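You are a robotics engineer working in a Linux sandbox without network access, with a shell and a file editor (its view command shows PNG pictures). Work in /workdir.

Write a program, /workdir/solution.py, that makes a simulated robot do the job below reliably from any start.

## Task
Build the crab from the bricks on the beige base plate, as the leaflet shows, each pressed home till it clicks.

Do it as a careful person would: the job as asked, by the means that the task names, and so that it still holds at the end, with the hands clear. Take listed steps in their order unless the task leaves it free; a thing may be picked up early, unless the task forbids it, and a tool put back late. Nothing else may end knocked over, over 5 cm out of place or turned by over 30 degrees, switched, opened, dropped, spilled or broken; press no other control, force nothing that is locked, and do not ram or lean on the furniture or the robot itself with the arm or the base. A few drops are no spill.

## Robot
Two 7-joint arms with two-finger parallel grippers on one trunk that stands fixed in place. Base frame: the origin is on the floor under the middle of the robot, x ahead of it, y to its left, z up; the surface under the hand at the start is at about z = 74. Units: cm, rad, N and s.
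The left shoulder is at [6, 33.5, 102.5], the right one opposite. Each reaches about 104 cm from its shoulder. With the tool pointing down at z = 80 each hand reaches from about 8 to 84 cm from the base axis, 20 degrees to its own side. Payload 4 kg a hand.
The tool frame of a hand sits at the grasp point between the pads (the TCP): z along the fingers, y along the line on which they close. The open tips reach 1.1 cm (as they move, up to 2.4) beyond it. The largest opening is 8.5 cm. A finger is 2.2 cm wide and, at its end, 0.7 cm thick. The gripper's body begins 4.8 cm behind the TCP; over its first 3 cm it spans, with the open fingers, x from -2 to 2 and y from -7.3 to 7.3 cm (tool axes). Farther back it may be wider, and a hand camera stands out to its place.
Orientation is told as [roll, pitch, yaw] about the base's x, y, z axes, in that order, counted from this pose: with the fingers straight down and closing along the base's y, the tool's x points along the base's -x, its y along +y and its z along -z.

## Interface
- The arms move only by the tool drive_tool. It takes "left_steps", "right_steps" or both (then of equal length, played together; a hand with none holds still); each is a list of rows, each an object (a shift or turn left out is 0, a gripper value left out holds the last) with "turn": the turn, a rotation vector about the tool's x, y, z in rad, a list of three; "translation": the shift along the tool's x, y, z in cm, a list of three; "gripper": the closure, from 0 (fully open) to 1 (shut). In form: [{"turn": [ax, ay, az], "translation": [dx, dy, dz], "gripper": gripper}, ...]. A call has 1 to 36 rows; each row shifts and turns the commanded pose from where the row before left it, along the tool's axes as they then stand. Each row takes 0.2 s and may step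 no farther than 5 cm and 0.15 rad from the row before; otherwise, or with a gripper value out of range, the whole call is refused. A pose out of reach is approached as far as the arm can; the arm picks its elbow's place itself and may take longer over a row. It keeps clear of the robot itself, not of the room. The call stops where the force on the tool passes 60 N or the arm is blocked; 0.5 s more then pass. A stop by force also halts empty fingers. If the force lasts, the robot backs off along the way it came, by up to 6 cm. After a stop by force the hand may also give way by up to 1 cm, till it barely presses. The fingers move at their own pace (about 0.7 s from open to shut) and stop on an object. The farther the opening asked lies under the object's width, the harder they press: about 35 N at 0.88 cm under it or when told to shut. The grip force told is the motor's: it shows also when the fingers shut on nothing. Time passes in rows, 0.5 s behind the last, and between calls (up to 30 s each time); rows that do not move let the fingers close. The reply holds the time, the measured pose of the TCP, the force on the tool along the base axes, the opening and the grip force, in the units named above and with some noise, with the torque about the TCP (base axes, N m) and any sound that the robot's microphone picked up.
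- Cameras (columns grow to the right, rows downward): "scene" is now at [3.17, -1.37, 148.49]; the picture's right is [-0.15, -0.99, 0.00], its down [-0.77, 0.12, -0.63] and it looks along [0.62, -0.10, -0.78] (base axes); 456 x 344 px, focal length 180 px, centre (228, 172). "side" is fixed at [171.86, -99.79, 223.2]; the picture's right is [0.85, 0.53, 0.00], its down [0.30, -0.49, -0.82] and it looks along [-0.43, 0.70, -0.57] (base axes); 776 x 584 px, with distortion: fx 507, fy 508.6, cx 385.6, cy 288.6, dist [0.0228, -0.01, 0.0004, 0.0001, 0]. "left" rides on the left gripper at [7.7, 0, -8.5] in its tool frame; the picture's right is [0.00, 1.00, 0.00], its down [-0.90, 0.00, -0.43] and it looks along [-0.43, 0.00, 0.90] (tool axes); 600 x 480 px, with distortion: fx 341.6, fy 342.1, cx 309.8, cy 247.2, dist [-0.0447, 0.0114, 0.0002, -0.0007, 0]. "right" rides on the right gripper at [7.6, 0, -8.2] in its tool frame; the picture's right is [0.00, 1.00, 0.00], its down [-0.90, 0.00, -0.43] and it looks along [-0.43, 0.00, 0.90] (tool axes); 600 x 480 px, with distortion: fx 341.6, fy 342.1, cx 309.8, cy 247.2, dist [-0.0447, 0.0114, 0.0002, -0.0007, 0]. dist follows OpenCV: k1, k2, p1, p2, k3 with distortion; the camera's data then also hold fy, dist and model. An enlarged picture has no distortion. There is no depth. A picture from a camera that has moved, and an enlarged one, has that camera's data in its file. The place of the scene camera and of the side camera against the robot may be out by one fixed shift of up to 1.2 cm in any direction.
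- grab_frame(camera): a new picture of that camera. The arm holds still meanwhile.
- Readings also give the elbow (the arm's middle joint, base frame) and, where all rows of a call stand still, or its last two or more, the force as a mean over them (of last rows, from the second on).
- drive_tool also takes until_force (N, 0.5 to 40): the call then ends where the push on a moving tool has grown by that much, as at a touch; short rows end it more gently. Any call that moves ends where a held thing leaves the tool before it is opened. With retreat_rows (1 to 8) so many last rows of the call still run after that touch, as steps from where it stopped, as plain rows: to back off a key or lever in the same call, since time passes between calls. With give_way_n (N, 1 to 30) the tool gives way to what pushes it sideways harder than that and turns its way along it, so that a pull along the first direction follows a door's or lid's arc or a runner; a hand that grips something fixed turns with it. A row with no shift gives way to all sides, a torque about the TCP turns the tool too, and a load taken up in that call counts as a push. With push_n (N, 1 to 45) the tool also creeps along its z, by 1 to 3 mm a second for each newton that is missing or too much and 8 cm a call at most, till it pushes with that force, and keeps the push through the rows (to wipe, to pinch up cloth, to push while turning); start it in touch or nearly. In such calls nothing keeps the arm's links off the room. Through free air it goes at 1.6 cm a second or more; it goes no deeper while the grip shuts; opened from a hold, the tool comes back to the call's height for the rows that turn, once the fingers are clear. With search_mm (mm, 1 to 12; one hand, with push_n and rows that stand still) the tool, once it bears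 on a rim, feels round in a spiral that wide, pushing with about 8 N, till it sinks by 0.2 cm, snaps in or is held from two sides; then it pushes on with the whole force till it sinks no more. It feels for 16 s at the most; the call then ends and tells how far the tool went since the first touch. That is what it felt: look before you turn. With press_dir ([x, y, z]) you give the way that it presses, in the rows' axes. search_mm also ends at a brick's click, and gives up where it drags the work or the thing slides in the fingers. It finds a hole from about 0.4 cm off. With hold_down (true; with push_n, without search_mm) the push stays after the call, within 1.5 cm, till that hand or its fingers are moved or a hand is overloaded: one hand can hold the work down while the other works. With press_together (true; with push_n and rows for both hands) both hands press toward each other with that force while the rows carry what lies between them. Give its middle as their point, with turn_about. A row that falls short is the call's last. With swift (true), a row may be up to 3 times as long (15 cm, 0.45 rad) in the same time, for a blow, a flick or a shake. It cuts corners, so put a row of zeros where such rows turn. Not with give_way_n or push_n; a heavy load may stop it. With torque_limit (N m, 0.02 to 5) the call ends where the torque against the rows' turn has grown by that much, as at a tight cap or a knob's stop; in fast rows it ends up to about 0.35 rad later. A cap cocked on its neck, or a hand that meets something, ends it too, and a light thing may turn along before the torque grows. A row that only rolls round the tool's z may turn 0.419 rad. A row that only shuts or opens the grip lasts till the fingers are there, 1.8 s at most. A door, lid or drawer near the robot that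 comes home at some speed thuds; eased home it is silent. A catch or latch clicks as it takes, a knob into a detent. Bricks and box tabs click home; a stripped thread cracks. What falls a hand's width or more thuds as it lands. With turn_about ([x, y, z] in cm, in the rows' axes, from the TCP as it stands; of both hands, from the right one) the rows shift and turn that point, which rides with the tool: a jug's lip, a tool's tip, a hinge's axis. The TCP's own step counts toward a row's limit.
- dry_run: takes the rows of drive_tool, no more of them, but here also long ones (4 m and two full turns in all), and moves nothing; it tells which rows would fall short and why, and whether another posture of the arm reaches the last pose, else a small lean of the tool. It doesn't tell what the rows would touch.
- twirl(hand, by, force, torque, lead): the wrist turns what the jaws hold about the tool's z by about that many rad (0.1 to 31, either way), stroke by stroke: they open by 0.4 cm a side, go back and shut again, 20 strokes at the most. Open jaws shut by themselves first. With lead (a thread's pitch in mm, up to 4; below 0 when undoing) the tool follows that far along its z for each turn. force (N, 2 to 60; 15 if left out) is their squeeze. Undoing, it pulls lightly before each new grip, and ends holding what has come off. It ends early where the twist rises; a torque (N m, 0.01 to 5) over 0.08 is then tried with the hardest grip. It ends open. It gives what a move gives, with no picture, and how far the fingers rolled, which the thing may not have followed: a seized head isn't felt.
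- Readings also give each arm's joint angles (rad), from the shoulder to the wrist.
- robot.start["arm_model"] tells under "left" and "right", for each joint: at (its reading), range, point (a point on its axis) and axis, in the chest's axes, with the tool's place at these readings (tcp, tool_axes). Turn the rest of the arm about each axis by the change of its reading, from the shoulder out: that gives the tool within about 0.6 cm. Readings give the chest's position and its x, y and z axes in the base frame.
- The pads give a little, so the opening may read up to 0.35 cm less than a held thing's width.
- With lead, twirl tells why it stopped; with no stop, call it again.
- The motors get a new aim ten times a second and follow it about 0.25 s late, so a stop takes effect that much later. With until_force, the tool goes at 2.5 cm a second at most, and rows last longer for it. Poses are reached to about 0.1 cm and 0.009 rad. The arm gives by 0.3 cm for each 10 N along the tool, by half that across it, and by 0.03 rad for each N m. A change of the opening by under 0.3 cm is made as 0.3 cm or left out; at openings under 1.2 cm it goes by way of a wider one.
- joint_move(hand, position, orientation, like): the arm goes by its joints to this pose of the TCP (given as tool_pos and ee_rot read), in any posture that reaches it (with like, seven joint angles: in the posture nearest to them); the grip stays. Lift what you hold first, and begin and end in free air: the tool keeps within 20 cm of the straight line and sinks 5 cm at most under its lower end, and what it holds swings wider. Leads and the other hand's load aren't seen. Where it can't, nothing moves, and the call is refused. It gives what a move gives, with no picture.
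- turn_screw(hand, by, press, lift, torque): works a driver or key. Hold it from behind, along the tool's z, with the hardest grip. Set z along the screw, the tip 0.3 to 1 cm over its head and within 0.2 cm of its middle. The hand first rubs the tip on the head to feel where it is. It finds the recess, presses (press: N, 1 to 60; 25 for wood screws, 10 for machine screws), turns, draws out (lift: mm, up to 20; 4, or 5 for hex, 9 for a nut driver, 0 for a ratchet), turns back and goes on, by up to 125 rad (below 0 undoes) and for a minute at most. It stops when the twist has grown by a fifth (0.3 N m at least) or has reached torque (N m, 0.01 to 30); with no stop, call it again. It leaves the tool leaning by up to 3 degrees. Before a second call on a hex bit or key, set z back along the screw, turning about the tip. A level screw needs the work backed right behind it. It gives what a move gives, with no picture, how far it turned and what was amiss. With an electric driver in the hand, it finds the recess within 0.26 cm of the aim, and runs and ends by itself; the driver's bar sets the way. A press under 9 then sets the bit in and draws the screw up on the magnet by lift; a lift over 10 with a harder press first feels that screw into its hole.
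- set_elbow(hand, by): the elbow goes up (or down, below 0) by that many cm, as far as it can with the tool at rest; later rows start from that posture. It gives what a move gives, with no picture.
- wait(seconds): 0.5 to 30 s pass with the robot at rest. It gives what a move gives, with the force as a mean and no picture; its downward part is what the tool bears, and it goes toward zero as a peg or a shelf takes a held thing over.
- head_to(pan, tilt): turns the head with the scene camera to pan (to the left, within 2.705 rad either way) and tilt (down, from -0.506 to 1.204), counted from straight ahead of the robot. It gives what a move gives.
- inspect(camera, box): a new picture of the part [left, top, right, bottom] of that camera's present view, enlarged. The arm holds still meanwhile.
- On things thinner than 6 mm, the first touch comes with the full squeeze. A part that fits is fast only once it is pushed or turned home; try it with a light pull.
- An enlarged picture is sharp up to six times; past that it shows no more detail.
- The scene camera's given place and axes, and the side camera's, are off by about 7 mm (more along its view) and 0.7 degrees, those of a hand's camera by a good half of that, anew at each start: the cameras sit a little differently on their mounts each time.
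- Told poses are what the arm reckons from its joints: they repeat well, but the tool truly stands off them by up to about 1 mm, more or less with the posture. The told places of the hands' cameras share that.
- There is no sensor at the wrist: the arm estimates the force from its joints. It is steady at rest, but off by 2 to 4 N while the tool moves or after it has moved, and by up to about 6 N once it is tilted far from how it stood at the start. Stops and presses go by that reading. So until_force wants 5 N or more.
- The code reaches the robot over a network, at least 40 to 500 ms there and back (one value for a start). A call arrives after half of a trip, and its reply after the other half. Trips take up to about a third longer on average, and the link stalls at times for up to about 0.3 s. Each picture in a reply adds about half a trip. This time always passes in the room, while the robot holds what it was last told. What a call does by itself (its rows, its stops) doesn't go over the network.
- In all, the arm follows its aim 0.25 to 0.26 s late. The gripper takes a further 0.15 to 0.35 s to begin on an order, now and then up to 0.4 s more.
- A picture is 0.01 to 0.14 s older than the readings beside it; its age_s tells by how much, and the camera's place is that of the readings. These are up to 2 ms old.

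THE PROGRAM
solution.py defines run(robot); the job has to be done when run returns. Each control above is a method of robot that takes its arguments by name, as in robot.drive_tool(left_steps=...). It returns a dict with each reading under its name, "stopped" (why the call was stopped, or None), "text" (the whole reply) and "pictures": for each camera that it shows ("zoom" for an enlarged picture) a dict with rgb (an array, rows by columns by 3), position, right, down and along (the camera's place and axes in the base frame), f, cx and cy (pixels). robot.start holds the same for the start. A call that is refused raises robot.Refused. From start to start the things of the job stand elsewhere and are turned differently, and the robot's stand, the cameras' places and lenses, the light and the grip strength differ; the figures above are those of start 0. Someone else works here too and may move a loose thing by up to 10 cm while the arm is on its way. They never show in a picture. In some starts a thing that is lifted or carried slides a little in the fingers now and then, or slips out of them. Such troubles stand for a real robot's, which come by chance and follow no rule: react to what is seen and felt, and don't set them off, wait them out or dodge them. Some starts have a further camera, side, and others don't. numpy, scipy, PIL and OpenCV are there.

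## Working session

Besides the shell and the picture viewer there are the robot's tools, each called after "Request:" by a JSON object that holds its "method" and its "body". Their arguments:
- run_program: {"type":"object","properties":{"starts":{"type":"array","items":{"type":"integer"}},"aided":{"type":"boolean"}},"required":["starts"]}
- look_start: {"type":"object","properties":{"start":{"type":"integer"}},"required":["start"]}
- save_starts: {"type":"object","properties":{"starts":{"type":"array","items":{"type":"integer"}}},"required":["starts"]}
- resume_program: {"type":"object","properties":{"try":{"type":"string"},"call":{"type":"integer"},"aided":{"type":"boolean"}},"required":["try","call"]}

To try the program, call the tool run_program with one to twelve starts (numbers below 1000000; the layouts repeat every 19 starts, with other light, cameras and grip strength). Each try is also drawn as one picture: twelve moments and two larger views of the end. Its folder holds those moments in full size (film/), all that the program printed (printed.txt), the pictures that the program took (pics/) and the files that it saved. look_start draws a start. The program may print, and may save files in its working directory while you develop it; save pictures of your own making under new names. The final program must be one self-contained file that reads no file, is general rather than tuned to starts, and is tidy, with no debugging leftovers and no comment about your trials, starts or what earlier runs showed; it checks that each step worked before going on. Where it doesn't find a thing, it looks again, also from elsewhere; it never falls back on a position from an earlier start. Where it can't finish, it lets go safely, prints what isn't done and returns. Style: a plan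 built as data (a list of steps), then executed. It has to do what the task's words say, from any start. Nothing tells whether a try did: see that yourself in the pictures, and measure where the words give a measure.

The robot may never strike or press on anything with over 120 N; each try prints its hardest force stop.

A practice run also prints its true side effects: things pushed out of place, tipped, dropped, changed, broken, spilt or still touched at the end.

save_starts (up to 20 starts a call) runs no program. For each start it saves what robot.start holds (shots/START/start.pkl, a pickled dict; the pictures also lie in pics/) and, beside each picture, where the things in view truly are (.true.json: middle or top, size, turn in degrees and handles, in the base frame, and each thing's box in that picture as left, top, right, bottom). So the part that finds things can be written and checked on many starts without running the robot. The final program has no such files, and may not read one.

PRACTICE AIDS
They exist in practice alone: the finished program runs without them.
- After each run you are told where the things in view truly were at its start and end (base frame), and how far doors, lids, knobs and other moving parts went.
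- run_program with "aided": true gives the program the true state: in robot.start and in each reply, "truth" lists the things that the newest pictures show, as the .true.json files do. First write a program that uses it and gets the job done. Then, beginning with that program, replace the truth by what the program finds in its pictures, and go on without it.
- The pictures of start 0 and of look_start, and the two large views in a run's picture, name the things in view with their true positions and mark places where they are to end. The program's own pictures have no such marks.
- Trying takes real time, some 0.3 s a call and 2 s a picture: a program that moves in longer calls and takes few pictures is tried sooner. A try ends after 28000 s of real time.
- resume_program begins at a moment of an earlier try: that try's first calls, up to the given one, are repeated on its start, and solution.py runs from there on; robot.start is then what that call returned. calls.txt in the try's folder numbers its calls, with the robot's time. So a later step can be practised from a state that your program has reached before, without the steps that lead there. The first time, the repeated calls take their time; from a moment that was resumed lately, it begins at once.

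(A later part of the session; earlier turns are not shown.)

```bash
cd /workdir && sed -n 112,192p src/2_vision.py; cat src/3_hand.py src/4_scene.py src/5_grips.py
```

```text
            outlines = [self.cells(thing) for thing in placed(parts, T)]
            corner = np.floor(np.vstack(outlines).min(axis=0))
            stamp = np.zeros(np.ceil(np.vstack(outlines).max(axis=0) - corner)[::-1].astype(int) + 1, np.uint8)
            for (kind, _), outline in zip(parts, outlines):
                stamp[filled(outline - corner, stamp.shape)] = kind.colour
            if np.all(np.less_equal(stamp.shape, self.labels.shape)):
                total = sum(cv2.matchTemplate(score, (stamp == colour).astype(np.float32), cv2.TM_CCORR)
                            for colour, score in scores.items())
                _, value, _, at = cv2.minMaxLoc(total)
                found.append((value, shifted(T, np.r_[(at - corner) * self.cell, 0])))
        return [T for _, T in sorted(found, key=lambda item: -item[0])]


def alone(kind):
    return [Thing(kind, np.eye(4))]


def placed(parts, T):
    return [Thing(kind, T @ place) for kind, place in parts]


def hidden(eye, points, thing):
    """Which points the thing's body hides from the eye."""
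    inverse, planes = np.linalg.inv(thing.pose), thing.kind.shape.planes
    start = apply(inverse, eye)
    height = planes[:, :3] @ start + planes[:, 3] + 0.02
    rate = (apply(inverse, points) - start) @ planes[:, :3].T
    crossing = -height / np.where(rate == 0, 1e-9, rate)
    enter = np.where(rate < 0, crossing, 0).max(axis=1)
    leave = np.where(rate >= 0, crossing, 1).min(axis=1)
    return enter < np.minimum(leave, 1)


class Edges:
    """The edges that a view should show of parts at the pose T, and the picture's gradients across them."""

    def __init__(self, view, parts, T, blockers, reach):
        things, samples = placed(parts, T), []
        for kind, W in things:
            shape = kind.shape
            sight = apply(np.linalg.inv(W), view.eye) - shape.points
            front1, front2 = (sight * shape.face1).sum(axis=1) > 0, (sight * shape.face2).sum(axis=1) > 0
            sharp = (shape.face1 * shape.face2).sum(axis=1) < 0.95
            keep = np.flatnonzero((front1 != front2) | (front1 & front2 & sharp))
            # Of a black body only the contour is sure to show.
            body = (keep < shape.body_samples) & ((front1 != front2)[keep] | (kind.colour != BLACK))
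            samples.append((apply(W, shape.points[keep]), shape.tangents[keep] @ W[:3, :3].T, body))
        points, tangents, body = (np.concatenate(column) for column in zip(*samples))
        keep = view.shows(points)
        for thing in [*things, *blockers]:
            keep[keep] = ~hidden(view.eye, points[keep], thing)
        self.points, self.body, self.count = points[keep], body[keep], keep.sum()
        if self.count < 20:
            return
        self.uv, depth = view.project(self.points)
        along = view.project(self.points + 0.01 * tangents[keep])[0] - self.uv
        normals = along[:, ::-1] * (1, -1) / np.maximum(np.linalg.norm(along, axis=1), 1e-9)[:, None]
        self.scale = view.f / depth
        slant = (normals * (self.uv - view.centre)).sum(axis=1) / view.f
        push = (np.c_[normals, -slant] * self.scale[:, None]) @ view.camera[:3, :3].T
        self.jacobian = np.c_[push, np.cross(self.points - T[:3, 3], push)]
        self.half = int(2 * (reach * self.scale.max() + 3))
        offsets = np.arange(-self.half - 1, self.half + 2) / 2
        grid = (self.uv[:, None] + offsets[:, None] * normals[:, None]).astype(np.float32)
        profile = cv2.remap(view.smooth, grid, None, cv2.INTER_CUBIC, borderMode=cv2.BORDER_REPLICATE)
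        self.gradient = np.linalg.norm(profile[:, 2:] - profile[:, :-2], axis=2)

    def best_of(self, steps):
        """The pose step that lays the most samples on strong edges; outline and studs count alike."""
        strength = (self.gradient / (self.gradient + 12)).astype(np.float32)
        strength = cv2.GaussianBlur(strength, (0, 1), max(0.1 * np.median(self.scale), 1))
        rows = np.r_[np.flatnonzero(self.body)[::1 + self.body.sum() // 400],
                     np.flatnonzero(~self.body)[::1 + 2 * (self.count // 1500)]]
        weights = np.where(self.body[rows], 1 / max(self.body[rows].sum(), 50), 1 / max((~self.body[rows]).sum(), 50))
        merits = [strength[rows, np.clip(np.rint(2 * chunk @ self.jacobian[rows].T).astype(int) + self.half, 0, 2 * self.half)] @ weights
                  for chunk in np.array_split(steps, 1 + len(steps) // 1000)]
        return steps[np.concatenate(merits).argmax()]

    def match(self, width):
        """For each sample: how many pixels off the nearest strong edge lies, and a weight from 0 to 1."""
        g = self.gradient

# ------------------------------------------------------------------ the arms

FINGERS_DOWN = pose(rotation=np.diag([-1.0, 1.0, -1.0]))
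MAX_WIDTH = 8.5
WRIST_LENGTH, ARM_LENGTH = 31.0, 72.6


def tip_length(width):
    """How far the fingertips reach beyond the TCP at this opening."""
    return np.sqrt(5.715 ** 2 - (width / 2 - 0.55) ** 2) - 3.34


def hand_hulls(width, margin=0.0):
    """Convex pieces (tool axes) that enclose the pads, the links and the palm."""
    tip, half = tip_length(width), width / 2
    pad = [(half - margin, tip + margin / 2), (half + 0.75 + margin, tip + margin / 2), (half + 1.5 + margin, tip - 1.2),
           (half + 2.0 + margin, tip - 3.9), (half - margin, tip - 3.9)]
    links = [(half + 0.3 - margin, tip - 3.7), (half + 2.3 + margin, tip - 3.7), (half + 4.2 + margin, tip - 4.0),
             (half / 2 + 5.3 + margin, -8), (1.2 - margin, -8), (min(half, 1.6) - margin, -5.2)]
    hulls = [[(x, side * y, z) for x in (-depth - margin / 2, depth + margin / 2) for y, z in outline]
             for side in (1, -1) for outline, depth in ((pad, 1.1), (links, 1.45))]
    return hulls + [[(x, y, z) for x in (-2, 2) for y in (-4, 4) for z in (-4.8, -8)]]


def upright(x, y, z, yaw):
    """The pose of a tool that points straight down; at yaw 0 its camera is on the robot's side."""
    return flat(x, y, z, yaw) @ FINGERS_DOWN


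class Hand:
    def __init__(self, robot, name):
        self.robot, self.name, self.side = robot, name, 1 if name == 'left' else -1
        self.readings = robot.start
        self.shoulder = np.add(robot.start['chest position'], robot.start['arm_model'][name]['point'][1])
        self.aim = self.tool
        self.correction, self.table = np.eye(4), TABLE_HEIGHT
        picture = robot.grab_frame(camera=name)['pictures'][name]
        axes = np.array([picture['right'], picture['down'], picture['along']]).T
        self.mount = np.linalg.inv(self.tool) @ pose(picture['position'], Rotation.from_matrix(axes).as_matrix())
        self.box = [0, 0, *picture['rgb'].shape[1::-1]]
        self.calibrated = self.parked = self.clicked = False
        self.idle_force = self.force

    @property
    def tool(self):
        rotation = Rotation.from_euler('xyz', self.readings[self.name + '_ee_rot']).as_matrix()
        return pose(self.readings[self.name + '_tool_pos'], rotation) @ FINGERS_DOWN

    @property
    def width(self):
        return self.readings[self.name + '_width']

    @property
    def force(self):
        return np.array(self.readings[self.name + '_wrist_force'])

    def outward(self, position):
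        way = np.r_[position[:2] - self.shoulder[:2], 0]
        return way / np.linalg.norm(way)

    def bearing(self, position):
        way = self.outward(position)
        return np.arctan2(way[1], way[0])

    def winding(self, T):
        """How far the wrist is turned away from its stop at the tool pose T."""
        return (self.side * (yaw_of(T @ FINGERS_DOWN) - self.bearing(T[:3, 3])) + 0.35) % (2 * np.pi) - 0.35

    def slack(self, T):
        """By how much the arm could stretch farther at the tool pose T."""
        return ARM_LENGTH - np.linalg.norm(T[:3, 3] - WRIST_LENGTH * T[:3, 2] - self.shoulder)

    def reaches(self, T):
        """Whether the arm takes the tool pose T within its length and the ranges of its wrist."""
        out = self.outward(T[:3, 3])
        leans_out, leans_across = T[:3, 2] @ out, self.side * T[:3, 2] @ np.cross(out, UP)
        return self.slack(T) > 0 and 0.1 < self.winding(T) < 5.6 and -0.35 < leans_out < 0.7 and leans_across > -0.62

    def stands_at(self, T):
        return np.linalg.norm(step_between(self.tool, T) * (1, 1, 1, 10, 10, 10)) < 2

    def facing_out(self, x, y, z, lean=0.0, winding=0.4):
        """An easy tool pose with the camera toward the shoulder and the fingers leant outward."""
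        T = upright(x, y, z, self.bearing(np.array([x, y])) + self.side * winding)
        return nudged(T, np.r_[0, 0, 0, lean * np.cross(self.outward(T[:3, 3]), UP)])

    def drive(self, rows, **options):
        """Runs rows; True unless the call was stopped."""
        self.parked = False
        for first in range(0, len(rows), 36):
            self.readings = self.robot.drive_tool(**{self.name + '_steps': rows[first:first + 36]}, **options)
            self.clicked |= 'click' in str(self.readings.get('heard', ''))
            if self.readings['stopped']:
                self.aim = self.tool
                return False
        return True

    def line(self, A, B, pace):
        """Tool poses from A to B; the wrist turns the way that does not pass its stop."""
        yaws = [self.bearing(T[:3, 3]) + self.side * self.winding(T) for T in (A, B)]
        leans = [turn_vector(T[:3, :3] @ upright(0, 0, 0, yaw)[:3, :3].T) for T, yaw in zip((A, B), yaws)]
        count = int(max(np.linalg.norm(B[:3, 3] - A[:3, 3]) / pace,
                        (abs(yaws[1] - yaws[0]) + np.linalg.norm(leans[1] - leans[0])) / 0.14)) + 1
        return [nudged(upright(*state[:4]), np.r_[0, 0, 0, state[4:]]) for state in
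                np.linspace(np.r_[A[:3, 3], yaws[0], leans[0]], np.r_[B[:3, 3], yaws[1], leans[1]], count + 1)[1:]]

    def move(self, *stages, width=None, pace=4.0, rest=0, **options):
        """Goes through the stages: tool poses, or openings to wait for. width is taken on the way."""
        rows = []
        for stage in stages:
            if np.isscalar(stage):
                rows.append({'gripper': closure(stage)})
                continue
            for T in self.line(self.aim, stage, pace):
                step = np.linalg.inv(self.aim) @ T
                rows.append({'translation': step[:3, 3].tolist(), 'turn': turn_vector(step[:3, :3]).tolist()})
                self.aim = T
        if width is not None:
            rows[0]['gripper'] = closure(width)
        return self.drive(rows + [{}] * rest, **options)

    def aim_for(self, goal):
        """The aim that brings the tool to a goal nearby, allowing for how far it now stands off its aim."""
        step = step_between(self.tool, goal)
        return nudged(self.aim, np.r_[step[:3], step[3:] * (np.linalg.norm(step[3:]) > 0.006)])

    def feel(self, goal, beyond, force=5.0):
        """Comes straight down on the goal and at most this far beyond it; True if it met something."""
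        aim, self.idle_force = self.aim_for(goal), self.force
        return not self.move(at_height(aim, self.aim[2, 3] - 0.1), shifted(aim, -beyond * UP), pace=0.35, until_force=force)

    def loaded(self, aim, depth, sag=0.39):
        """The aim lowered against a support, and drawn back by as much as the arm then sags and leans outward."""
        out = self.outward(aim[:3, 3])
        return nudged(aim, -depth * np.r_[UP + sag * out, 0.012 * np.cross(out, UP)])

    def push(self, limit, travel=1.0):
        """Pushes down till a brick clicks, the force reaches the limit or the tool has gone this far; then eases off."""
        stand = self.tool
        for _ in range(9):
            force, drift = self.force - self.idle_force, step_between(stand, self.tool)
            if self.clicked or force[2] > limit - 3 or -drift[2] > travel:
                break
            steer = np.r_[0.01 * force[:2] - 0.4 * drift[:2], 0, -0.5 * drift[3:5], 0]
            self.move(self.loaded(nudged(self.aim, steer), min((limit - force[2]) / 14, 0.7)), pace=0.4, rest=2)
        self.move(at_height(stand, self.tool[2, 3] + 0.05), pace=1.5)

    def look(self):
        picture = self.robot.inspect(camera=self.name, box=self.box)['pictures']['zoom']
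        return View(picture, self.mount, self.correction, hand_hulls(self.width, 0.12 if self.calibrated else 0.6))


def closure(width):
    return float(np.clip(1 - width / MAX_WIDTH, 0, 1))

# ------------------------------------------------------------------ what is where

MAP_CELL = 0.5


def gap(points, thing):
    """The least distance from the points to the box about a thing; below 0 inside it."""
    half = thing.kind.shape.size * (1, 1, 0.5)
    outside = abs(apply(np.linalg.inv(thing.pose), points) - half[2] * UP) - half
    return (np.linalg.norm(np.maximum(outside, 0), axis=1) + np.minimum(outside.max(axis=1), 0)).min()


def footprint(thing, margin=0.0):
    """Points all over the ground that a thing covers."""
    xs, ys = (np.linspace(-h, h, int(2 * h) + 2) for h in thing.kind.shape.size[:2] + margin)
    return apply(thing.pose, [(x, y, 0) for x in xs for y in ys])


def map_cells(points):
    return (np.asarray(points)[..., :2] - AREA_LOW) / MAP_CELL


def map_spots(mask):
    return AREA_LOW + MAP_CELL * np.argwhere(mask)[:, ::-1]


def look_up(grid, points):
    cells = np.clip(np.rint(map_cells(points)).astype(int), 0, np.array(grid.shape[::-1]) - 1)
    return grid[cells[..., 1], cells[..., 0]]


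def room_about(mask):
    return np.minimum(distances_to(mask) * MAP_CELL, 20)


def is_gone(view, brick):
    """Whether a view shows most of a brick's place, and bare table there."""
    suits, unseen = suitability(view, [brick])
    return suits < -0.2 and unseen < 0.6


class Scene:
    """What the cameras have shown so far: the work, the loose bricks and the bare table."""

    def __init__(self):
        self.work, self.built, self.bricks = None, [], []
        self.work_lost = False                                                   # it may have turned by any angle
        self.searched = []                                                       # places where a stray was not
        self.table = np.zeros((AREA_SIZE[::-1] / MAP_CELL).astype(int), bool)    # seen bare, or under a known thing
        self.top = self.table.copy()                                             # all within the table's edges
        self.to_low = self.to_tall = room_about(self.table)

    def parts(self):
        return alone(PLATE) + [Thing(step.kind, seat_of(step)) for step in self.built]

    def work_things(self):
        return [] if self.work is None else placed(self.parts(), self.work)

    def things(self):
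        return self.work_things() + self.bricks

    def bricks_of(self, kind):
        return [brick for brick in self.bricks if brick.kind is kind]

    def forget(self, place, but=()):
        self.bricks = [brick for brick in self.bricks if apart(brick.pose, place) > 1 or any(brick is b for b in but)]

    def update(self, view, z, held=()):
        """Takes in a view; returns the things that it showed."""
        seen = []
        work = find_work(view, self.parts(), z, self.work, held, np.pi if self.work_lost and self.built else 0.6 + self.work_lost)
        if work is not None and view.shows(apply(work, PLATE.shape.studs)).mean() > (0.7 if self.work_lost else 0.4):
            self.work, self.work_lost = work, False
            seen.append(Thing(PLATE, work))
        self.chart_table(view, z, self.work_things() if seen else [])
        found = [brick for brick in find_bricks(view, z, [*self.work_things(), *held]) if look_up(self.top, brick.pose[:3, 3])]
        kept = [brick for brick in self.bricks
                if all(gap(footprint(brick) + UP, new) > 0 for new in found) and not is_gone(view, brick)]
        self.bricks = kept + found
        self.chart_table(view, z, found)
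        return seen + found

    def chart_table(self, view, z, things):
        """Whatever amid the table top is neither table nor a known thing counts as an obstacle."""
        chart = Chart(view, z, AREA_LOW, AREA_SIZE, MAP_CELL)
        self.table |= opened(chart.labels == TABLE, 3)
        for thing in things:
            self.table |= grown(filled(chart.cells(thing), self.table.shape), 1)
        _, index, stats, _ = cv2.connectedComponentsWithStats(self.table.astype(np.uint8))
        if len(stats) > 1:
            self.top = filled(np.argwhere(index == 1 + stats[1:, cv2.CC_STAT_AREA].argmax())[:, ::-1], index.shape)
            obstacles = self.top & ~self.table
            self.to_low, self.to_tall = room_about(opened(obstacles, 5)), room_about(opened(obstacles, 15))

    def clearance(self, points, z, but=None):
        """How near these points of a hand come to anything on the table."""
        gaps = [gap(points, thing) for thing in self.things()
                if thing is not but and np.linalg.norm(thing.pose[:2, 3] - points[0, :2]) < 30]
        return min(*gaps, look_up(self.to_tall, points).min(), look_up(self.to_low, points[points[:, 2] < z + 3]).min(initial=9))

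    def free_room(self, things):
        """For each map cell: how far it lies from these things, obstacles and the table's edge."""
        taken = ~cv2.morphologyEx(self.table.astype(np.uint8), cv2.MORPH_CLOSE, np.ones((5, 5))).astype(bool)
        for thing in things:
            taken |= filled(map_cells(footprint(thing)), taken.shape)
        return room_about(taken)

    def odd_place(self, views, colour, z):
        """Where the views show most of a colour that no known thing accounts for; None if there is no such place."""
        marks = [(unexplained(view, colour, self.things()) > 0.9).astype(np.uint8) for view in views]
        votes = sum(Chart(view, z + 1, AREA_LOW, AREA_SIZE, MAP_CELL, mark).labels == 1 for view, mark in zip(views, marks))
        votes = cv2.blur((votes * self.table).astype(np.float32), (5, 5))
        spots = [spot for spot in map_spots(votes > 0.15) if all(np.linalg.norm(spot - old[:2]) > 4 for old in self.searched)]
        return np.r_[spots[look_up(votes, spots).argmax()], z] if spots else None

    def top_along(self, A, B, margin):
        """The height of the tallest thing that a hand passes within a margin between two poses."""
        path = np.linspace(A[:3, 3], B[:3, 3], 30)
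        return max((thing.pose[2, 3] + thing.kind.shape.size[2] for thing in self.things()
                    if gap(np.c_[path[:, :2], np.full(30, thing.pose[2, 3])], thing) < margin), default=-np.inf)


def calibrate(views, sightings, z):
    """The camera's true pose on its mount, such that all views agree on where the things stand.

    sightings holds, for each view, the things that it showed.
    """
    things, marks = [], []
    for view, seen in zip(views, sightings):
        for thing in seen:
            shape = thing.kind.shape
            T = fit([view], alone(thing.kind), thing.pose, level(1, 0.5, 0.02, 0.1), blockers=[t for t in seen if t is not thing]).pose
            index = next((i for i, other in enumerate(things) if other.kind is thing.kind and apart(other.pose, T) < 2.5), len(things))
            if index == len(things):
                things.append(Thing(thing.kind, T))
            twist = yaw_of(things[index].pose) - yaw_of(T)
            T = T @ flat(0, 0, 0, twist if thing.kind is BLACK_ROUND else twist - wrap(twist, thing.kind.period))
            points = np.vstack([shape.outer[::1 + len(shape.outer) // 8], shape.studs[::3]])
            points = points[view.shows(apply(T, points))]
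            marks.append((view, index, points, view.project(apply(T, points))[0]))
    counts = np.bincount([index for _, index, _, _ in marks], minlength=1)
    if sum(len(points) for _, index, points, _ in marks if counts[index] > 1) < 60:
        return None

    def misfit(x):
        correction, places = nudged(np.eye(4), x[:6]), x[6:].reshape(-1, 3)
        errors = [view.project(apply(flat(*places[index, :2], z, places[index, 2]), points), view.told @ correction)[0] - uv
                  for view, index, points, uv in marks]
        return np.r_[np.concatenate(errors).ravel(), x[:3] / 0.5, x[3:6] / 0.007]

    guess = np.concatenate([np.zeros(6)] + [np.r_[T[:2, 3], yaw_of(T)] for _, T in things])
    return nudged(np.eye(4), least_squares(misfit, guess, loss='soft_l1', x_scale='jac').x[:6])
# ------------------------------------------------------------------ gripping

TIP_HEIGHT = 0.7      # of the fingertips over the underside of a gripped brick
FINGER_PLAY = 1.3     # by which the open fingers are wider than what they are to grip
GRIP_WIDTH = MAX_WIDTH - FINGER_PLAY   # the most that is gripped
STUD_SPAN = PITCH + 2 * STUD_R   # across two rows of studs
LOOK_BACK = 9.0       # how far a hand stands off a brick to look at it
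LEANS = (-0.62, 1.2)  # how far a hand can lean over the table; above 0 its camera is on the upper side

# tool: the hand's pose; brick: the brick's pose that goes with it; width: of what is gripped.
Grip = namedtuple('Grip', 'tool brick width')


def hand_points(width):
    """Points (tool axes) on the parts of a hand that may meet something beside a brick."""
    tip, half = tip_length(width), width / 2
    corners = np.array([(0, 0), (0.75, 0), (1.4, -1.2), (1.9, -3.5), (4.0, -4.0)]) + (half, tip)
    outline = np.vstack([np.linspace(a, b, 4) for a, b in zip(corners, corners[1:])])
    fingers = [(x, side * y, z) for x in (-1.1, 0, 1.1) for side in (1, -1) for y, z in outline]
    camera = [(x, y, -6.5) for x in (5, 8, 11) for y in (-2.5, 0, 2.5)]
    body = [(x, y, z) for z, r in ((-4.8, 2), (-8, 4), (-12, 4.6), (-16, 4.6)) for x in (-r, r) for y in (-3, 0, 3)]
    return np.array(fingers + camera + body)


def hold_pose(kind, spin, slide=0.0):
    """The tool's pose in a brick's axes, and the width that it grips."""
    width = 2 * kind.shape.size[int(abs(np.cos(spin)) > 0.5)]
    return upright(kind.hold + slide, 0, TIP_HEIGHT + tip_length(width), spin), width


def press_places(kind):
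    """Where the shut fingertips press a brick (its axes): over its middle first, then toward either end."""
    x, y, top = kind.shape.size
    if kind is RED_LONG_SLOPE:
        return list(np.array([(1.1, 0, BRICK_H - 0.33), (1.8, 0, BRICK_H - 0.61), (-1.4, 0, top)]))
    middle = np.array([kind.shape.studs[:, 0].mean() / 2, 0, top])
    along = np.array([x - PITCH, 0, 0] if x > y else [0, y - PITCH, 0]).clip(0)
    return [middle, middle + along, middle - along]


def likenesses(brick):
    """The poses at which a brick looks just as it lies."""
    return [brick.pose @ flat(0, 0, 0, yaw) for yaw in np.arange(0, 2 * np.pi - 0.01, brick.kind.period)]


def backed(tool, by):
    return tool @ pose((0, 0, -by))


def leaned(hand, grip):
    """The grip with the fingers leant outward as far as the arm needs to reach it; None if it cannot."""
    tip = tip_length(grip.width)
    point, axis = apply(grip.tool, (0, 0, tip)), np.cross(hand.outward(grip.tool[:3, 3]), UP)
    for lean in np.arange(0, 0.7, 0.02):
        rotation = turn(lean * axis) @ grip.tool[:3, :3]
        dip = ((grip.width + FINGER_PLAY) / 2 + 0.75) * abs(rotation[2, 1]) + 1.1 * abs(rotation[2, 0])
        tool = backed(pose(point + max(0, hand.table + dip + 0.1 - point[2]) * UP, rotation), tip)
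        if min(hand.slack(tool), hand.slack(backed(tool, LOOK_BACK))) > 0:
            return grip._replace(tool=tool) if hand.reaches(tool) else None
    return None


def resting(held):
    """The best way to set a held brick down: what is then left to do, and the tool's pose over the spot.

    The brick goes upright if the hand can lean far enough for it to fall that way; otherwise it is
    stood on a side, from where one or two more grips right it.
    """
    shape, options = held.kind.shape, []
    # Each way to lie: the brick's axis that points up, the work left, and how far it may fall into place.
    ways = [(UP, 0, 0.8 * np.arctan(shape.size[:2] @ abs(held.pose[1, 1::-1]))), (-UP, 6, 0.8)]
    ways += [(sign * np.eye(3)[axis], 2 + 2 * (2 * shape.size[1 - axis] > GRIP_WIDTH) + 0.1 * shape.size[axis], 0.1)
             for axis, sign in ((0, 1), (0, -1), (1, 1), (1, -1)) if not (held.kind.hold and (axis, sign) == (0, -1))]
    for up, work, may_fall in ways:
        x, y, z = held.pose[:3, :3] @ up
        fall = np.clip(np.arctan2(x, -z), *LEANS) - np.arctan2(x, -z)
        rotation = Rotation.align_vectors([UP], [up])[0].as_matrix() @ held.pose[:3, :3].T @ turn((0, fall, 0))
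        options.append((work + abs(fall) + 7 * (abs(fall) > may_fall) + 20 * (abs(y) > 0.7), pose(rotation=rotation)))
    work, tool = min(options, key=lambda option: option[0])
    middle, points = apply(tool @ held.pose, shape.size * UP / 2), apply(tool @ held.pose, shape.outer)
    return work, shifted(tool, -np.r_[middle[:2], points[:, 2].min()])


def righting_grips(brick):
    """Grips on a brick in any attitude, with costs: low if they hold well and then leave the brick upright."""
    kind, shape, T = brick.kind, brick.kind.shape, brick.pose
    if kind is BLACK_ROUND:
        T = T @ flat(0, 0, 0, np.arctan2(-T[2, 0], T[2, 1]))
    if not kind.hold and kind is not BLACK_ROUND and tilt_of(T) < 0.5:
        for spin in (0, np.pi):
            yield 0.6, Grip(T @ upright(0, 0, BRICK_H + 0.05 + tip_length(STUD_SPAN), spin), T, STUD_SPAN)
    skin, normals, areas = shape.skin(np.random.default_rng(0), 800)
    for axis, sign, lean in itertools.product(range(3), (1, -1), (LEANS[0], -0.4, 0, 0.3)):
        y, width = sign * T[:3, axis], shape.size[axis] * (2 if axis < 2 else 1)
        if abs(y[2]) > 0.65 or width > GRIP_WIDTH:
            continue
        x = np.cross(UP, y) / np.linalg.norm(y[:2])
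        centred = pose(apply(T, shape.size * UP / 2), np.c_[x, y, np.cross(x, y)] @ turn((0, lean, 0)))
        for aside, depth in itertools.product((-2.4, -1.2, -0.6, 0, 0.6, 1.2, 2.4), (-1.0, -0.4, 0.2, 0.8)):
            tool = centred @ pose((aside, 0, depth - tip_length(width)))
            held = Thing(kind, np.linalg.inv(tool) @ T)
            points = apply(held.pose, skin)
            under_pad = (abs(points[:, 0]) < 1.0) & (points[:, 2] < tip_length(width) - 0.1)
            hold = min(areas[under_pad & (side * normals[:, axis] > 0.85)].sum() for side in (1, -1))
            if hold > 0.6:
                work, rest = resting(held)
                if apply(rest, hand_points(width + FINGER_PLAY))[:, 2].min() > 0.2:
                    awkward = 0.5 * abs(lean) + abs(y[2]) + 0.3 * (1 + rest[2, 2]) + 0.15 * abs(aside) + (axis == 2)
                    yield work + awkward - 0.5 * min(hold, 2.5), Grip(tool, T, width)
```

```bash
cd /workdir && sed -n 1,330p src/6_job.py
```

```text
# ------------------------------------------------------------------ the job

ATTEMPTS = 12         # at one step, before the job is given up
# How a brick feels for its studs: how far to each side, in how many lines, how much turned, and where it stops.
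SWEEPS = [(0.28, 7, 0, 0), (0.38, 9, 0.012, 0), (0.38, 9, -0.012, 0.7)]


class Setback(Exception):
    """Something went otherwise than planned; the step starts again from a fresh look."""


class Stuck(Exception):
    """The job cannot be finished."""


class Job:
    def __init__(self, robot):
        self.hands = [Hand(robot, 'right'), Hand(robot, 'left')]
        self.builder, self.scene = self.hands[0], Scene()
        self.hand_over = None
        self.holder = self.held = None      # the hand with a brick, and that brick in the tool's axes
        self.held_width = 0.0               # the opening at which it was gripped
        self.strays = []                    # bricks that do not stand on the table, each where it was last known
        self.setbacks = 0                   # so far in the present step
        self.random = np.random.default_rng(0)

    def choose(self, options):
        """Of (cost, choice) pairs the cheapest; after setbacks other good ones get their chance too."""
        doubt = 0.15 * min(max(self.setbacks - 1, 0), 4)
        return min(options, key=lambda option: option[0] + doubt * self.random.normal(), default=(np.inf, None))

    # -------------------------------------------------- getting about

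    def travel(self, hand, goal, width=None):
        """Takes a hand to the goal, over everything on the way, with the other hand out of it."""
        for other in self.hands:
            if other is not hand:
                self.park(other)
        self.pass_over(hand, goal, width)

    def pass_over(self, hand, goal, width=None):
        ends, below = (hand.aim, goal), 2.5
        if hand is self.holder:
            corners = apply(self.held.pose, self.held.kind.shape.corners)
            below = 0.3 - min((corners @ T[2, :3]).min() for T in [hand.aim, *hand.line(*ends, 4.0)])
        margin = 7 + 8 * max(np.linalg.norm(T[:2, 2]) for T in ends)
        height = max(self.scene.top_along(*ends, margin), hand.table + 2) + below + 0.8
        path = [at_height(T, height) if hand is self.holder or T[2, 2] > -0.7 else backed(T, (T[2, 3] - height) / T[2, 2])
                for T in ends if T[2, 3] < height - 0.05]
        arrived = hand.move(*path, goal, width=width, rest=1)
        self.check_hold(came_from=ends[0])
        if not arrived or not hand.stands_at(goal):
            raise Setback('the %s hand did not get where it was sent' % hand.name)

    def check_hold(self, came_from=None):
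        """Notes a brick that has left the fingers; it lies some way back, as the hand takes time to stop."""
        hand = self.holder
        if hand and hand.width < self.held_width - 0.3:
            hand.move(0)
            self.held_width = hand.width
        if hand and hand.width < 1.0:
            back = np.zeros(3) if came_from is None else (came_from - hand.tool)[:3, 3]
            back *= 6 / max(np.linalg.norm(back), 12)
            self.strays.append(Thing(self.held.kind, shifted(hand.tool @ self.held.pose, back)))
            self.holder = self.held = None
            raise Setback('the %s slipped out of the fingers' % self.strays[-1].kind.name)

    def park(self, hand):
        if not hand.parked:
            winding = np.clip(hand.winding(hand.aim), 0.3, 5.4)
            self.pass_over(hand, hand.facing_out(50, 36 * hand.side, hand.table + 20, winding=winding))
            hand.parked = True

    def look(self, hand):
        view = hand.look()
        held = [Thing(self.held.kind, view.tool @ self.held.pose)] if hand is self.holder else []
        return view, self.scene.update(view, hand.table, held)

    def look_from(self, hand, T):
        """Looks from a tool pose, drawn toward the shoulder if it is out of reach."""
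        T = shifted(T, hand.outward(T[:3, 3]) * min(hand.slack(T) - 1, 0))
        self.travel(hand, T, width=None if hand is self.holder else MAX_WIDTH)
        return self.look(hand)

    def look_round(self, hand, place, height, offset):
        """Views of a place from three sides."""
        windings = sorted((0.5, 2.6, 4.7), reverse=bool(hand.winding(hand.aim) > 2.6))
        poses = [hand.facing_out(*place[:2], hand.table + height, winding=winding) for winding in windings]
        return [self.look_from(hand, shifted(T, -offset * T[:3, 0]))[0] for T in poses]

    def survey(self, shift=0.0, count=3):
        """Each hand looks over its half of the table, near and far."""
        stands = ((56, 20 + shift, 0.0), (72, 28 - shift, 0.2), (70, 8 + shift, 0.3))[:count]
        return [self.look_from(hand, hand.facing_out(x, y * hand.side, hand.table + 24, lean))[0]
                for hand in sorted(self.hands, key=lambda hand: hand.parked) for x, y, lean in stands]

    # -------------------------------------------------- getting ready

    def get_ready(self):
        self.survey(*((self.random.uniform(-8, 8), 3) if self.setbacks else (0, 1)))
        if self.scene.work is None:
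            raise Setback('the base plate is not to be seen')
        self.builder = min(self.hands, key=lambda hand: np.linalg.norm(hand.shoulder - self.scene.work[:3, 3]))
        for hand in sorted(self.hands, key=lambda hand: hand.parked):
            if not hand.calibrated:
                self.tune(hand)
        self.scene.bricks = []
        self.survey()

    def tune(self, hand):
        """Feels the table's height, and finds how the hand's camera sits from views all round one place."""
        own = [brick.pose[:3, 3] for brick in self.scene.bricks if brick.pose[1, 3] * hand.side > 0]
        place = np.median(own, axis=0) if own and hand is not self.builder and self.setbacks < 2 else self.scene.work[:3, 3]
        place = place - hand.outward(place) * max(np.linalg.norm((place - hand.shoulder)[:2]) - 63, 0)
        room = self.scene.free_room(self.scene.things())
        spots = map_spots(room >= min(3.5, room.max()))
        spot = spots[np.linalg.norm(spots - (place - 5 * hand.outward(place))[:2], axis=1).argmin()]
        self.travel(hand, hand.facing_out(*spot, TABLE_HEIGHT + 5.5), width=1.0)
        if not hand.feel(hand.tool, 5) or abs(hand.tool[2, 3] - tip_length(hand.width) - TABLE_HEIGHT) > 0.8:
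            raise Setback('the table was not to be felt')
        hand.table = hand.tool[2, 3] - tip_length(hand.width)
        views = self.look_round(hand, place, 16 + 5 * (self.setbacks % 2), 4)
        for _ in range(2):
            correction = calibrate(views, [self.scene.update(view, hand.table) for view in views], hand.table)
            if correction is None:
                raise Setback('the %s camera showed too little to steer by' % hand.name)
            for view in views:
                view.correct(correction)
        hand.correction, hand.calibrated = correction, True

    # -------------------------------------------------- the plate

    def look_at_work(self):
        """Finds the work anew, from higher up and all over the table if need be."""
        hand, last = self.builder, self.scene.work
        for height, winding in ((14, np.clip(hand.winding(hand.aim), 0.3, 5.4)), (22, 0.4)):
            T = hand.facing_out(*last[:2, 3], hand.table + height, winding=winding)
            if any(thing.kind is PLATE for thing in self.look_from(hand, shifted(T, -3 * T[:3, 0]))[1]):
                return
            self.scene.work_lost = True
        self.survey(self.random.uniform(-8, 8))
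        if self.scene.work_lost:
            raise Setback('the base plate is not to be seen')

    def plate_slack(self, work):
        """How much reach the builder has to spare for the steps to come, with the work at this pose."""
        tools = [work @ seat_of(step) @ hold_pose(step.kind, 0)[0] for step in PLAN if step not in self.scene.built]
        return min(self.builder.slack(backed(tool, 5)) for tool in tools)

    def lay_out(self):
        """Brings the plate well within the builder's reach and settles on a place for handing bricks over."""
        for _ in range(4):
            work, goal = self.scene.work, self.plate_goal()
            sweep = [Thing(PLATE, shifted(work, t * (goal - work)[:3, 3])) for t in np.linspace(0, 1, 5)]
            self.hand_over = self.hand_over_place(sweep[-1])
            if apart(goal, work) < 1:
                return
            while in_way := [brick for brick in self.scene.bricks
                             if min(gap(footprint(brick) + 0.5 * UP, plate) for plate in sweep) < 0.8]:
                self.set_aside(in_way[0], sweep)
            self.drag_plate(goal)
        if self.plate_slack(self.scene.work) < 0:
            raise Setback('the base plate is out of reach')

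    def plate_goal(self):
        work, room = self.scene.work, self.scene.free_room([])
        if self.plate_slack(work) > 1.5 and look_up(room, footprint(Thing(PLATE, work), -1)).min() > 0:
            return work
        options = []
        for shift in itertools.product(np.arange(-20.0, 13), np.arange(-12.0, 13), [0]):
            plate = Thing(PLATE, shifted(work, shift))
            if look_up(room, apply(plate.pose, PLATE.shape.corners)).min() > 1:
                nearness = [max(0, 3 - gap(footprint(brick) + 0.5 * UP, plate))
                            for brick in self.scene.bricks if apart(brick.pose, plate.pose) < 20]
                strain = max(0, 4 - self.plate_slack(plate.pose))
                options.append((np.linalg.norm(shift) + sum(nearness) + 8 * strain, plate.pose))
        return self.choose(options)[1] if options else work

    def hand_over_place(self, plate):
        """A stretch of table beside the plate that both hands reach, as a thing to keep free."""
        room = self.scene.free_room([plate])
        spots = map_spots(room > 0)
        farthest = np.max([np.linalg.norm(spots - hand.shoulder[:2], axis=1) for hand in self.hands], axis=0)
        merit = np.minimum(look_up(room, spots), 6) - np.maximum(farthest - 66, 0) - 0.01 * farthest
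        return Thing(HAND_OVER, flat(*spots[merit.argmax()], self.builder.table, 0))

    def drag_plate(self, goal):
        """Draws the work along the table with the fingertips pressed on it; set apart, they keep it from turning."""
        hand, options = self.builder, []
        self.look_at_work()
        way = (goal - self.scene.work)[:3, 3] * (1, 1, 0)
        places = [(self.scene.work @ pose((x * PITCH, y * PITCH, 0)), PLATE, width)
                  for x in (-2, 0, 2) for y in range(-3, 4) for width in (3 * PITCH - 0.7, 0)]
        places += [(T, kind, 0) for kind, T in self.scene.work_things()[1:] if not kind.hold]
        for (T, kind, width), spin in itertools.product(places, np.arange(4) * np.pi / 2):
            grip = leaned(hand, Grip(T @ upright(0, 0, kind.shape.size[2] + tip_length(width), spin), T, width))
            if grip and hand.reaches(shifted(grip.tool, way)):
                room = self.scene.clearance(apply(shifted(grip.tool, 0.8 * UP), hand_points(width)), hand.table)
                lean, skew = abs(grip.tool[2, :2])
                cost = 0.3 * apart(T, self.scene.work) + 0.05 * hand.winding(grip.tool) + 5 * lean + 20 * skew
                if room > 0.3:
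                    options.append((cost - 0.5 * width, grip))
        if not options:
            raise Stuck('the work offers no place to draw it by')
        tool, _, width = self.choose(options)[1]
        self.travel(hand, shifted(tool, 1.2 * UP), width=width)
        if hand.feel(tool, 1):
            hand.move(shifted(hand.aim, way), pace=0.5, push_n=9)
        hand.move(shifted(hand.aim, 3 * UP), rest=1)
        hand.aim = hand.tool
        self.look_at_work()

    # -------------------------------------------------- fetching bricks

    def room_for(self, hand, grip, brick=None):
        return self.scene.clearance(apply(grip.tool, hand_points(grip.width + FINGER_PLAY)), hand.table, brick)

    def building_grip(self, step, brick):
        """An upright grip with which the builder can take the brick straight to its seat, or None."""
        hand, options = self.builder, []
        for spin, T in itertools.product((0, np.pi), likenesses(brick)):
            hold, width = hold_pose(step.kind, spin)
            grip, seated = Grip(T @ hold, T, width), self.scene.work @ seat_of(step) @ hold
            if hand.reaches(seated) and hand.reaches(backed(grip.tool, LOOK_BACK)):
                room = self.room_for(hand, grip, brick)
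                if room > 0.1:
                    off_plate = apart(seated @ hand.mount, self.scene.work)
                    turning = abs(hand.winding(seated) - hand.winding(grip.tool))
                    options.append((0.2 * off_plate + 0.2 * turning - 3 * min(room, 0.8), grip))
        return self.choose(options)[1]

    def fetching_grip(self, bricks):
        """The hand, the brick and the grip with which one of these bricks is lifted most safely."""
        options = []
        for hand, brick in itertools.product(self.hands, bricks):
            kind, (x, y, _) = brick.kind, brick.kind.shape.size
            holds = [(spin, slide * x) for spin in (0, np.pi) for slide in (0, -0.3, 0.3) if not (kind.hold and slide > 0)]
            if not kind.hold and y < x < 3.3:
                holds += [(np.pi / 2, 0), (-np.pi / 2, 0)]
            for T, (spin, slide) in itertools.product(likenesses(brick) if kind.period < np.pi else [brick.pose], holds):
                hold, width = hold_pose(kind, spin, slide=slide)
                grip = leaned(hand, Grip(T @ hold, T, width))
                if grip:
                    room, (lean, skew) = self.room_for(hand, grip, brick), abs(grip.tool[2, :2])
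                    effort = width + abs(hand.winding(grip.tool) - hand.winding(hand.aim)) + 4 * (hand is not self.builder)
                    askew = 6 * skew + 20 * max(skew - 0.15, 0) + 2 * lean + 0.5 * abs(slide)
                    options.append((askew + 0.05 * effort - 4 * min(room, 0.6) + 10 * (room < 0), (hand, brick, grip)))
        if not options:
            raise Stuck('a %s lies out of reach' % bricks[0].kind.name)
        return self.choose(options)[1]

    def look_closely(self, hand, brick, grip):
        """Looks at a brick from over its grip; returns the grip fitted to where the brick truly lies."""
        self.travel(hand, backed(grip.tool, LOOK_BACK), width=min(grip.width + FINGER_PLAY + 1, MAX_WIDTH))
        view, seen = self.look(hand)
        if all(apart(thing.pose, brick.pose) > 1.5 for thing in seen):
            # Glare may hide a brick's colour, but not its edges.
            spins = brick.kind is not BLACK_ROUND
            result = fit([view], alone(brick.kind), brick.pose, level(1, 0.1, 0.005, 0.3 * spins), 0.6, 0.15 * spins)
            if min(result.outline, result.support) > 0.55:
                seen = [Thing(brick.kind, result.pose)]
        for found in seen:
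            if found.kind is brick.kind and apart(found.pose, brick.pose) < 1.5:
                T = min(likenesses(found), key=lambda T: abs(wrap(yaw_of(T) - yaw_of(grip.brick))))
                if brick.kind is BLACK_ROUND:
                    T = pose(T[:3, 3], grip.brick[:3, :3])
                T = at_height(T, np.clip(T[2, 3], hand.table - 0.1, hand.table + 0.1))
                if abs(wrap(yaw_of(T) - yaw_of(grip.brick))) < 0.2:
                    return Grip(T @ np.linalg.inv(grip.brick) @ grip.tool, T, grip.width)
        self.scene.forget(brick.pose, seen)
        if suitability(view, [brick])[0] > 0.3 and all(apart(thing.pose, brick.pose) > 3 for thing in seen):
            self.strays.append(brick)
        raise Setback('the %s is not where it was seen' % brick.kind.name)

    def pick(self, hand, brick, grip):
        grip = self.look_closely(hand, brick, grip)
        self.reach_round(hand, brick.kind, grip)
        self.close_on(hand, brick.kind, grip)
        self.scene.forget(grip.brick)

    def shift_grip_to_studs(self):
        """Lets go of a brick's sides, which has left it centred, and sets the fingertips on its top beside the studs."""
        hand, kind, brick = self.holder, self.held.kind, self.holder.tool @ self.held.pose
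        opening = STUD_SPAN + 0.42
        grip = Grip(at_height(hand.tool, brick[2, 3] + BRICK_H + tip_length(opening)), brick, STUD_SPAN)
        self.holder = self.held = None
        self.scene.bricks.append(Thing(kind, brick))
        hand.move(hand.width + 0.7, shifted(hand.aim_for(grip.tool), 1.1 * UP), opening, pace=1.5)
        hand.feel(grip.tool, 0.7)
        if abs((hand.tool - grip.tool)[2, 3]) > 0.27:
            hand.move(backed(hand.aim, 3))
            raise Setback('the fingertips missed the top of the %s' % kind.name)
        self.close_on(hand, kind, grip)
        self.scene.forget(brick)

    def reach_round(self, hand, kind, grip):
        """Lowers the open fingers to either side of a brick."""
        opening = min(grip.width + FINGER_PLAY, MAX_WIDTH)
        over = 0.8 + tip_length(opening) - apply(np.linalg.inv(grip.tool) @ grip.brick, kind.shape.outer)[:, 2].min()
        hand.move(backed(grip.tool, over), width=opening, rest=2)
        aim = hand.aim_for(grip.tool)
        if not hand.move(backed(aim, over - 0.2), aim, pace=0.5, until_force=8):
            hand.move(backed(hand.aim, 4))
            raise Setback('the fingers met something beside the %s' % kind.name)

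    def close_on(self, hand, kind, grip):
        hand.move(0)
        if not -0.45 < hand.width - grip.width < 0.5:
            hand.move(max(grip.width, hand.width) + FINGER_PLAY, backed(hand.aim, 4))
            raise Setback('the fingers missed the %s' % kind.name)
        # The pads centre the brick between them and square it up, unless they caught it askew.
        held = np.linalg.inv(hand.tool) @ grip.brick
        across = max((*held[:3, :3].T, *-held[:3, :3].T), key=lambda axis: axis[1])
        squaring = np.cross(across, (0, 1, 0)) * (1 if hand.width < grip.width + 0.1 else 0.5)
        middle = apply(held, kind.shape.size * UP / 2) * (1, 0, 1)
        held = pose(middle, turn(squaring) @ held[:3, :3]) @ pose(-kind.shape.size * UP / 2)
        self.holder, self.held, self.held_width = hand, Thing(kind, held), hand.width

    def find_spot(self, hand, held, width, avoid=(), step=None):
        """The tool pose for putting a held brick down in the clear; with a step, where the builder can take it."""
        room, edge = self.scene.free_room([*self.scene.things(), *avoid]), self.scene.free_room([])
        work_left, rest = resting(held)
        fingers = [apply(T, hand_points(w + FINGER_PLAY)) for T, w in ((rest, width), hold_pose(held.kind, 0))]
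        needed = np.vstack([footprint(Thing(held.kind, np.eye(4)))] + [points[points[:, 2] < 2.4] for points in fingers])
        if tilt_of(rest @ held.pose) > 0.1:
            needed = np.vstack([needed, 1.5 * held.kind.shape.radius * np.vstack([np.eye(3)[:2], -np.eye(3)[:2]])])
        spots = map_spots(room > 1.5)[::3]
        users = (hand, self.builder) if step else (hand,)
        farthest = np.max([np.linalg.norm(spots - user.shoulder[:2], axis=1) for user in users], axis=0)
```

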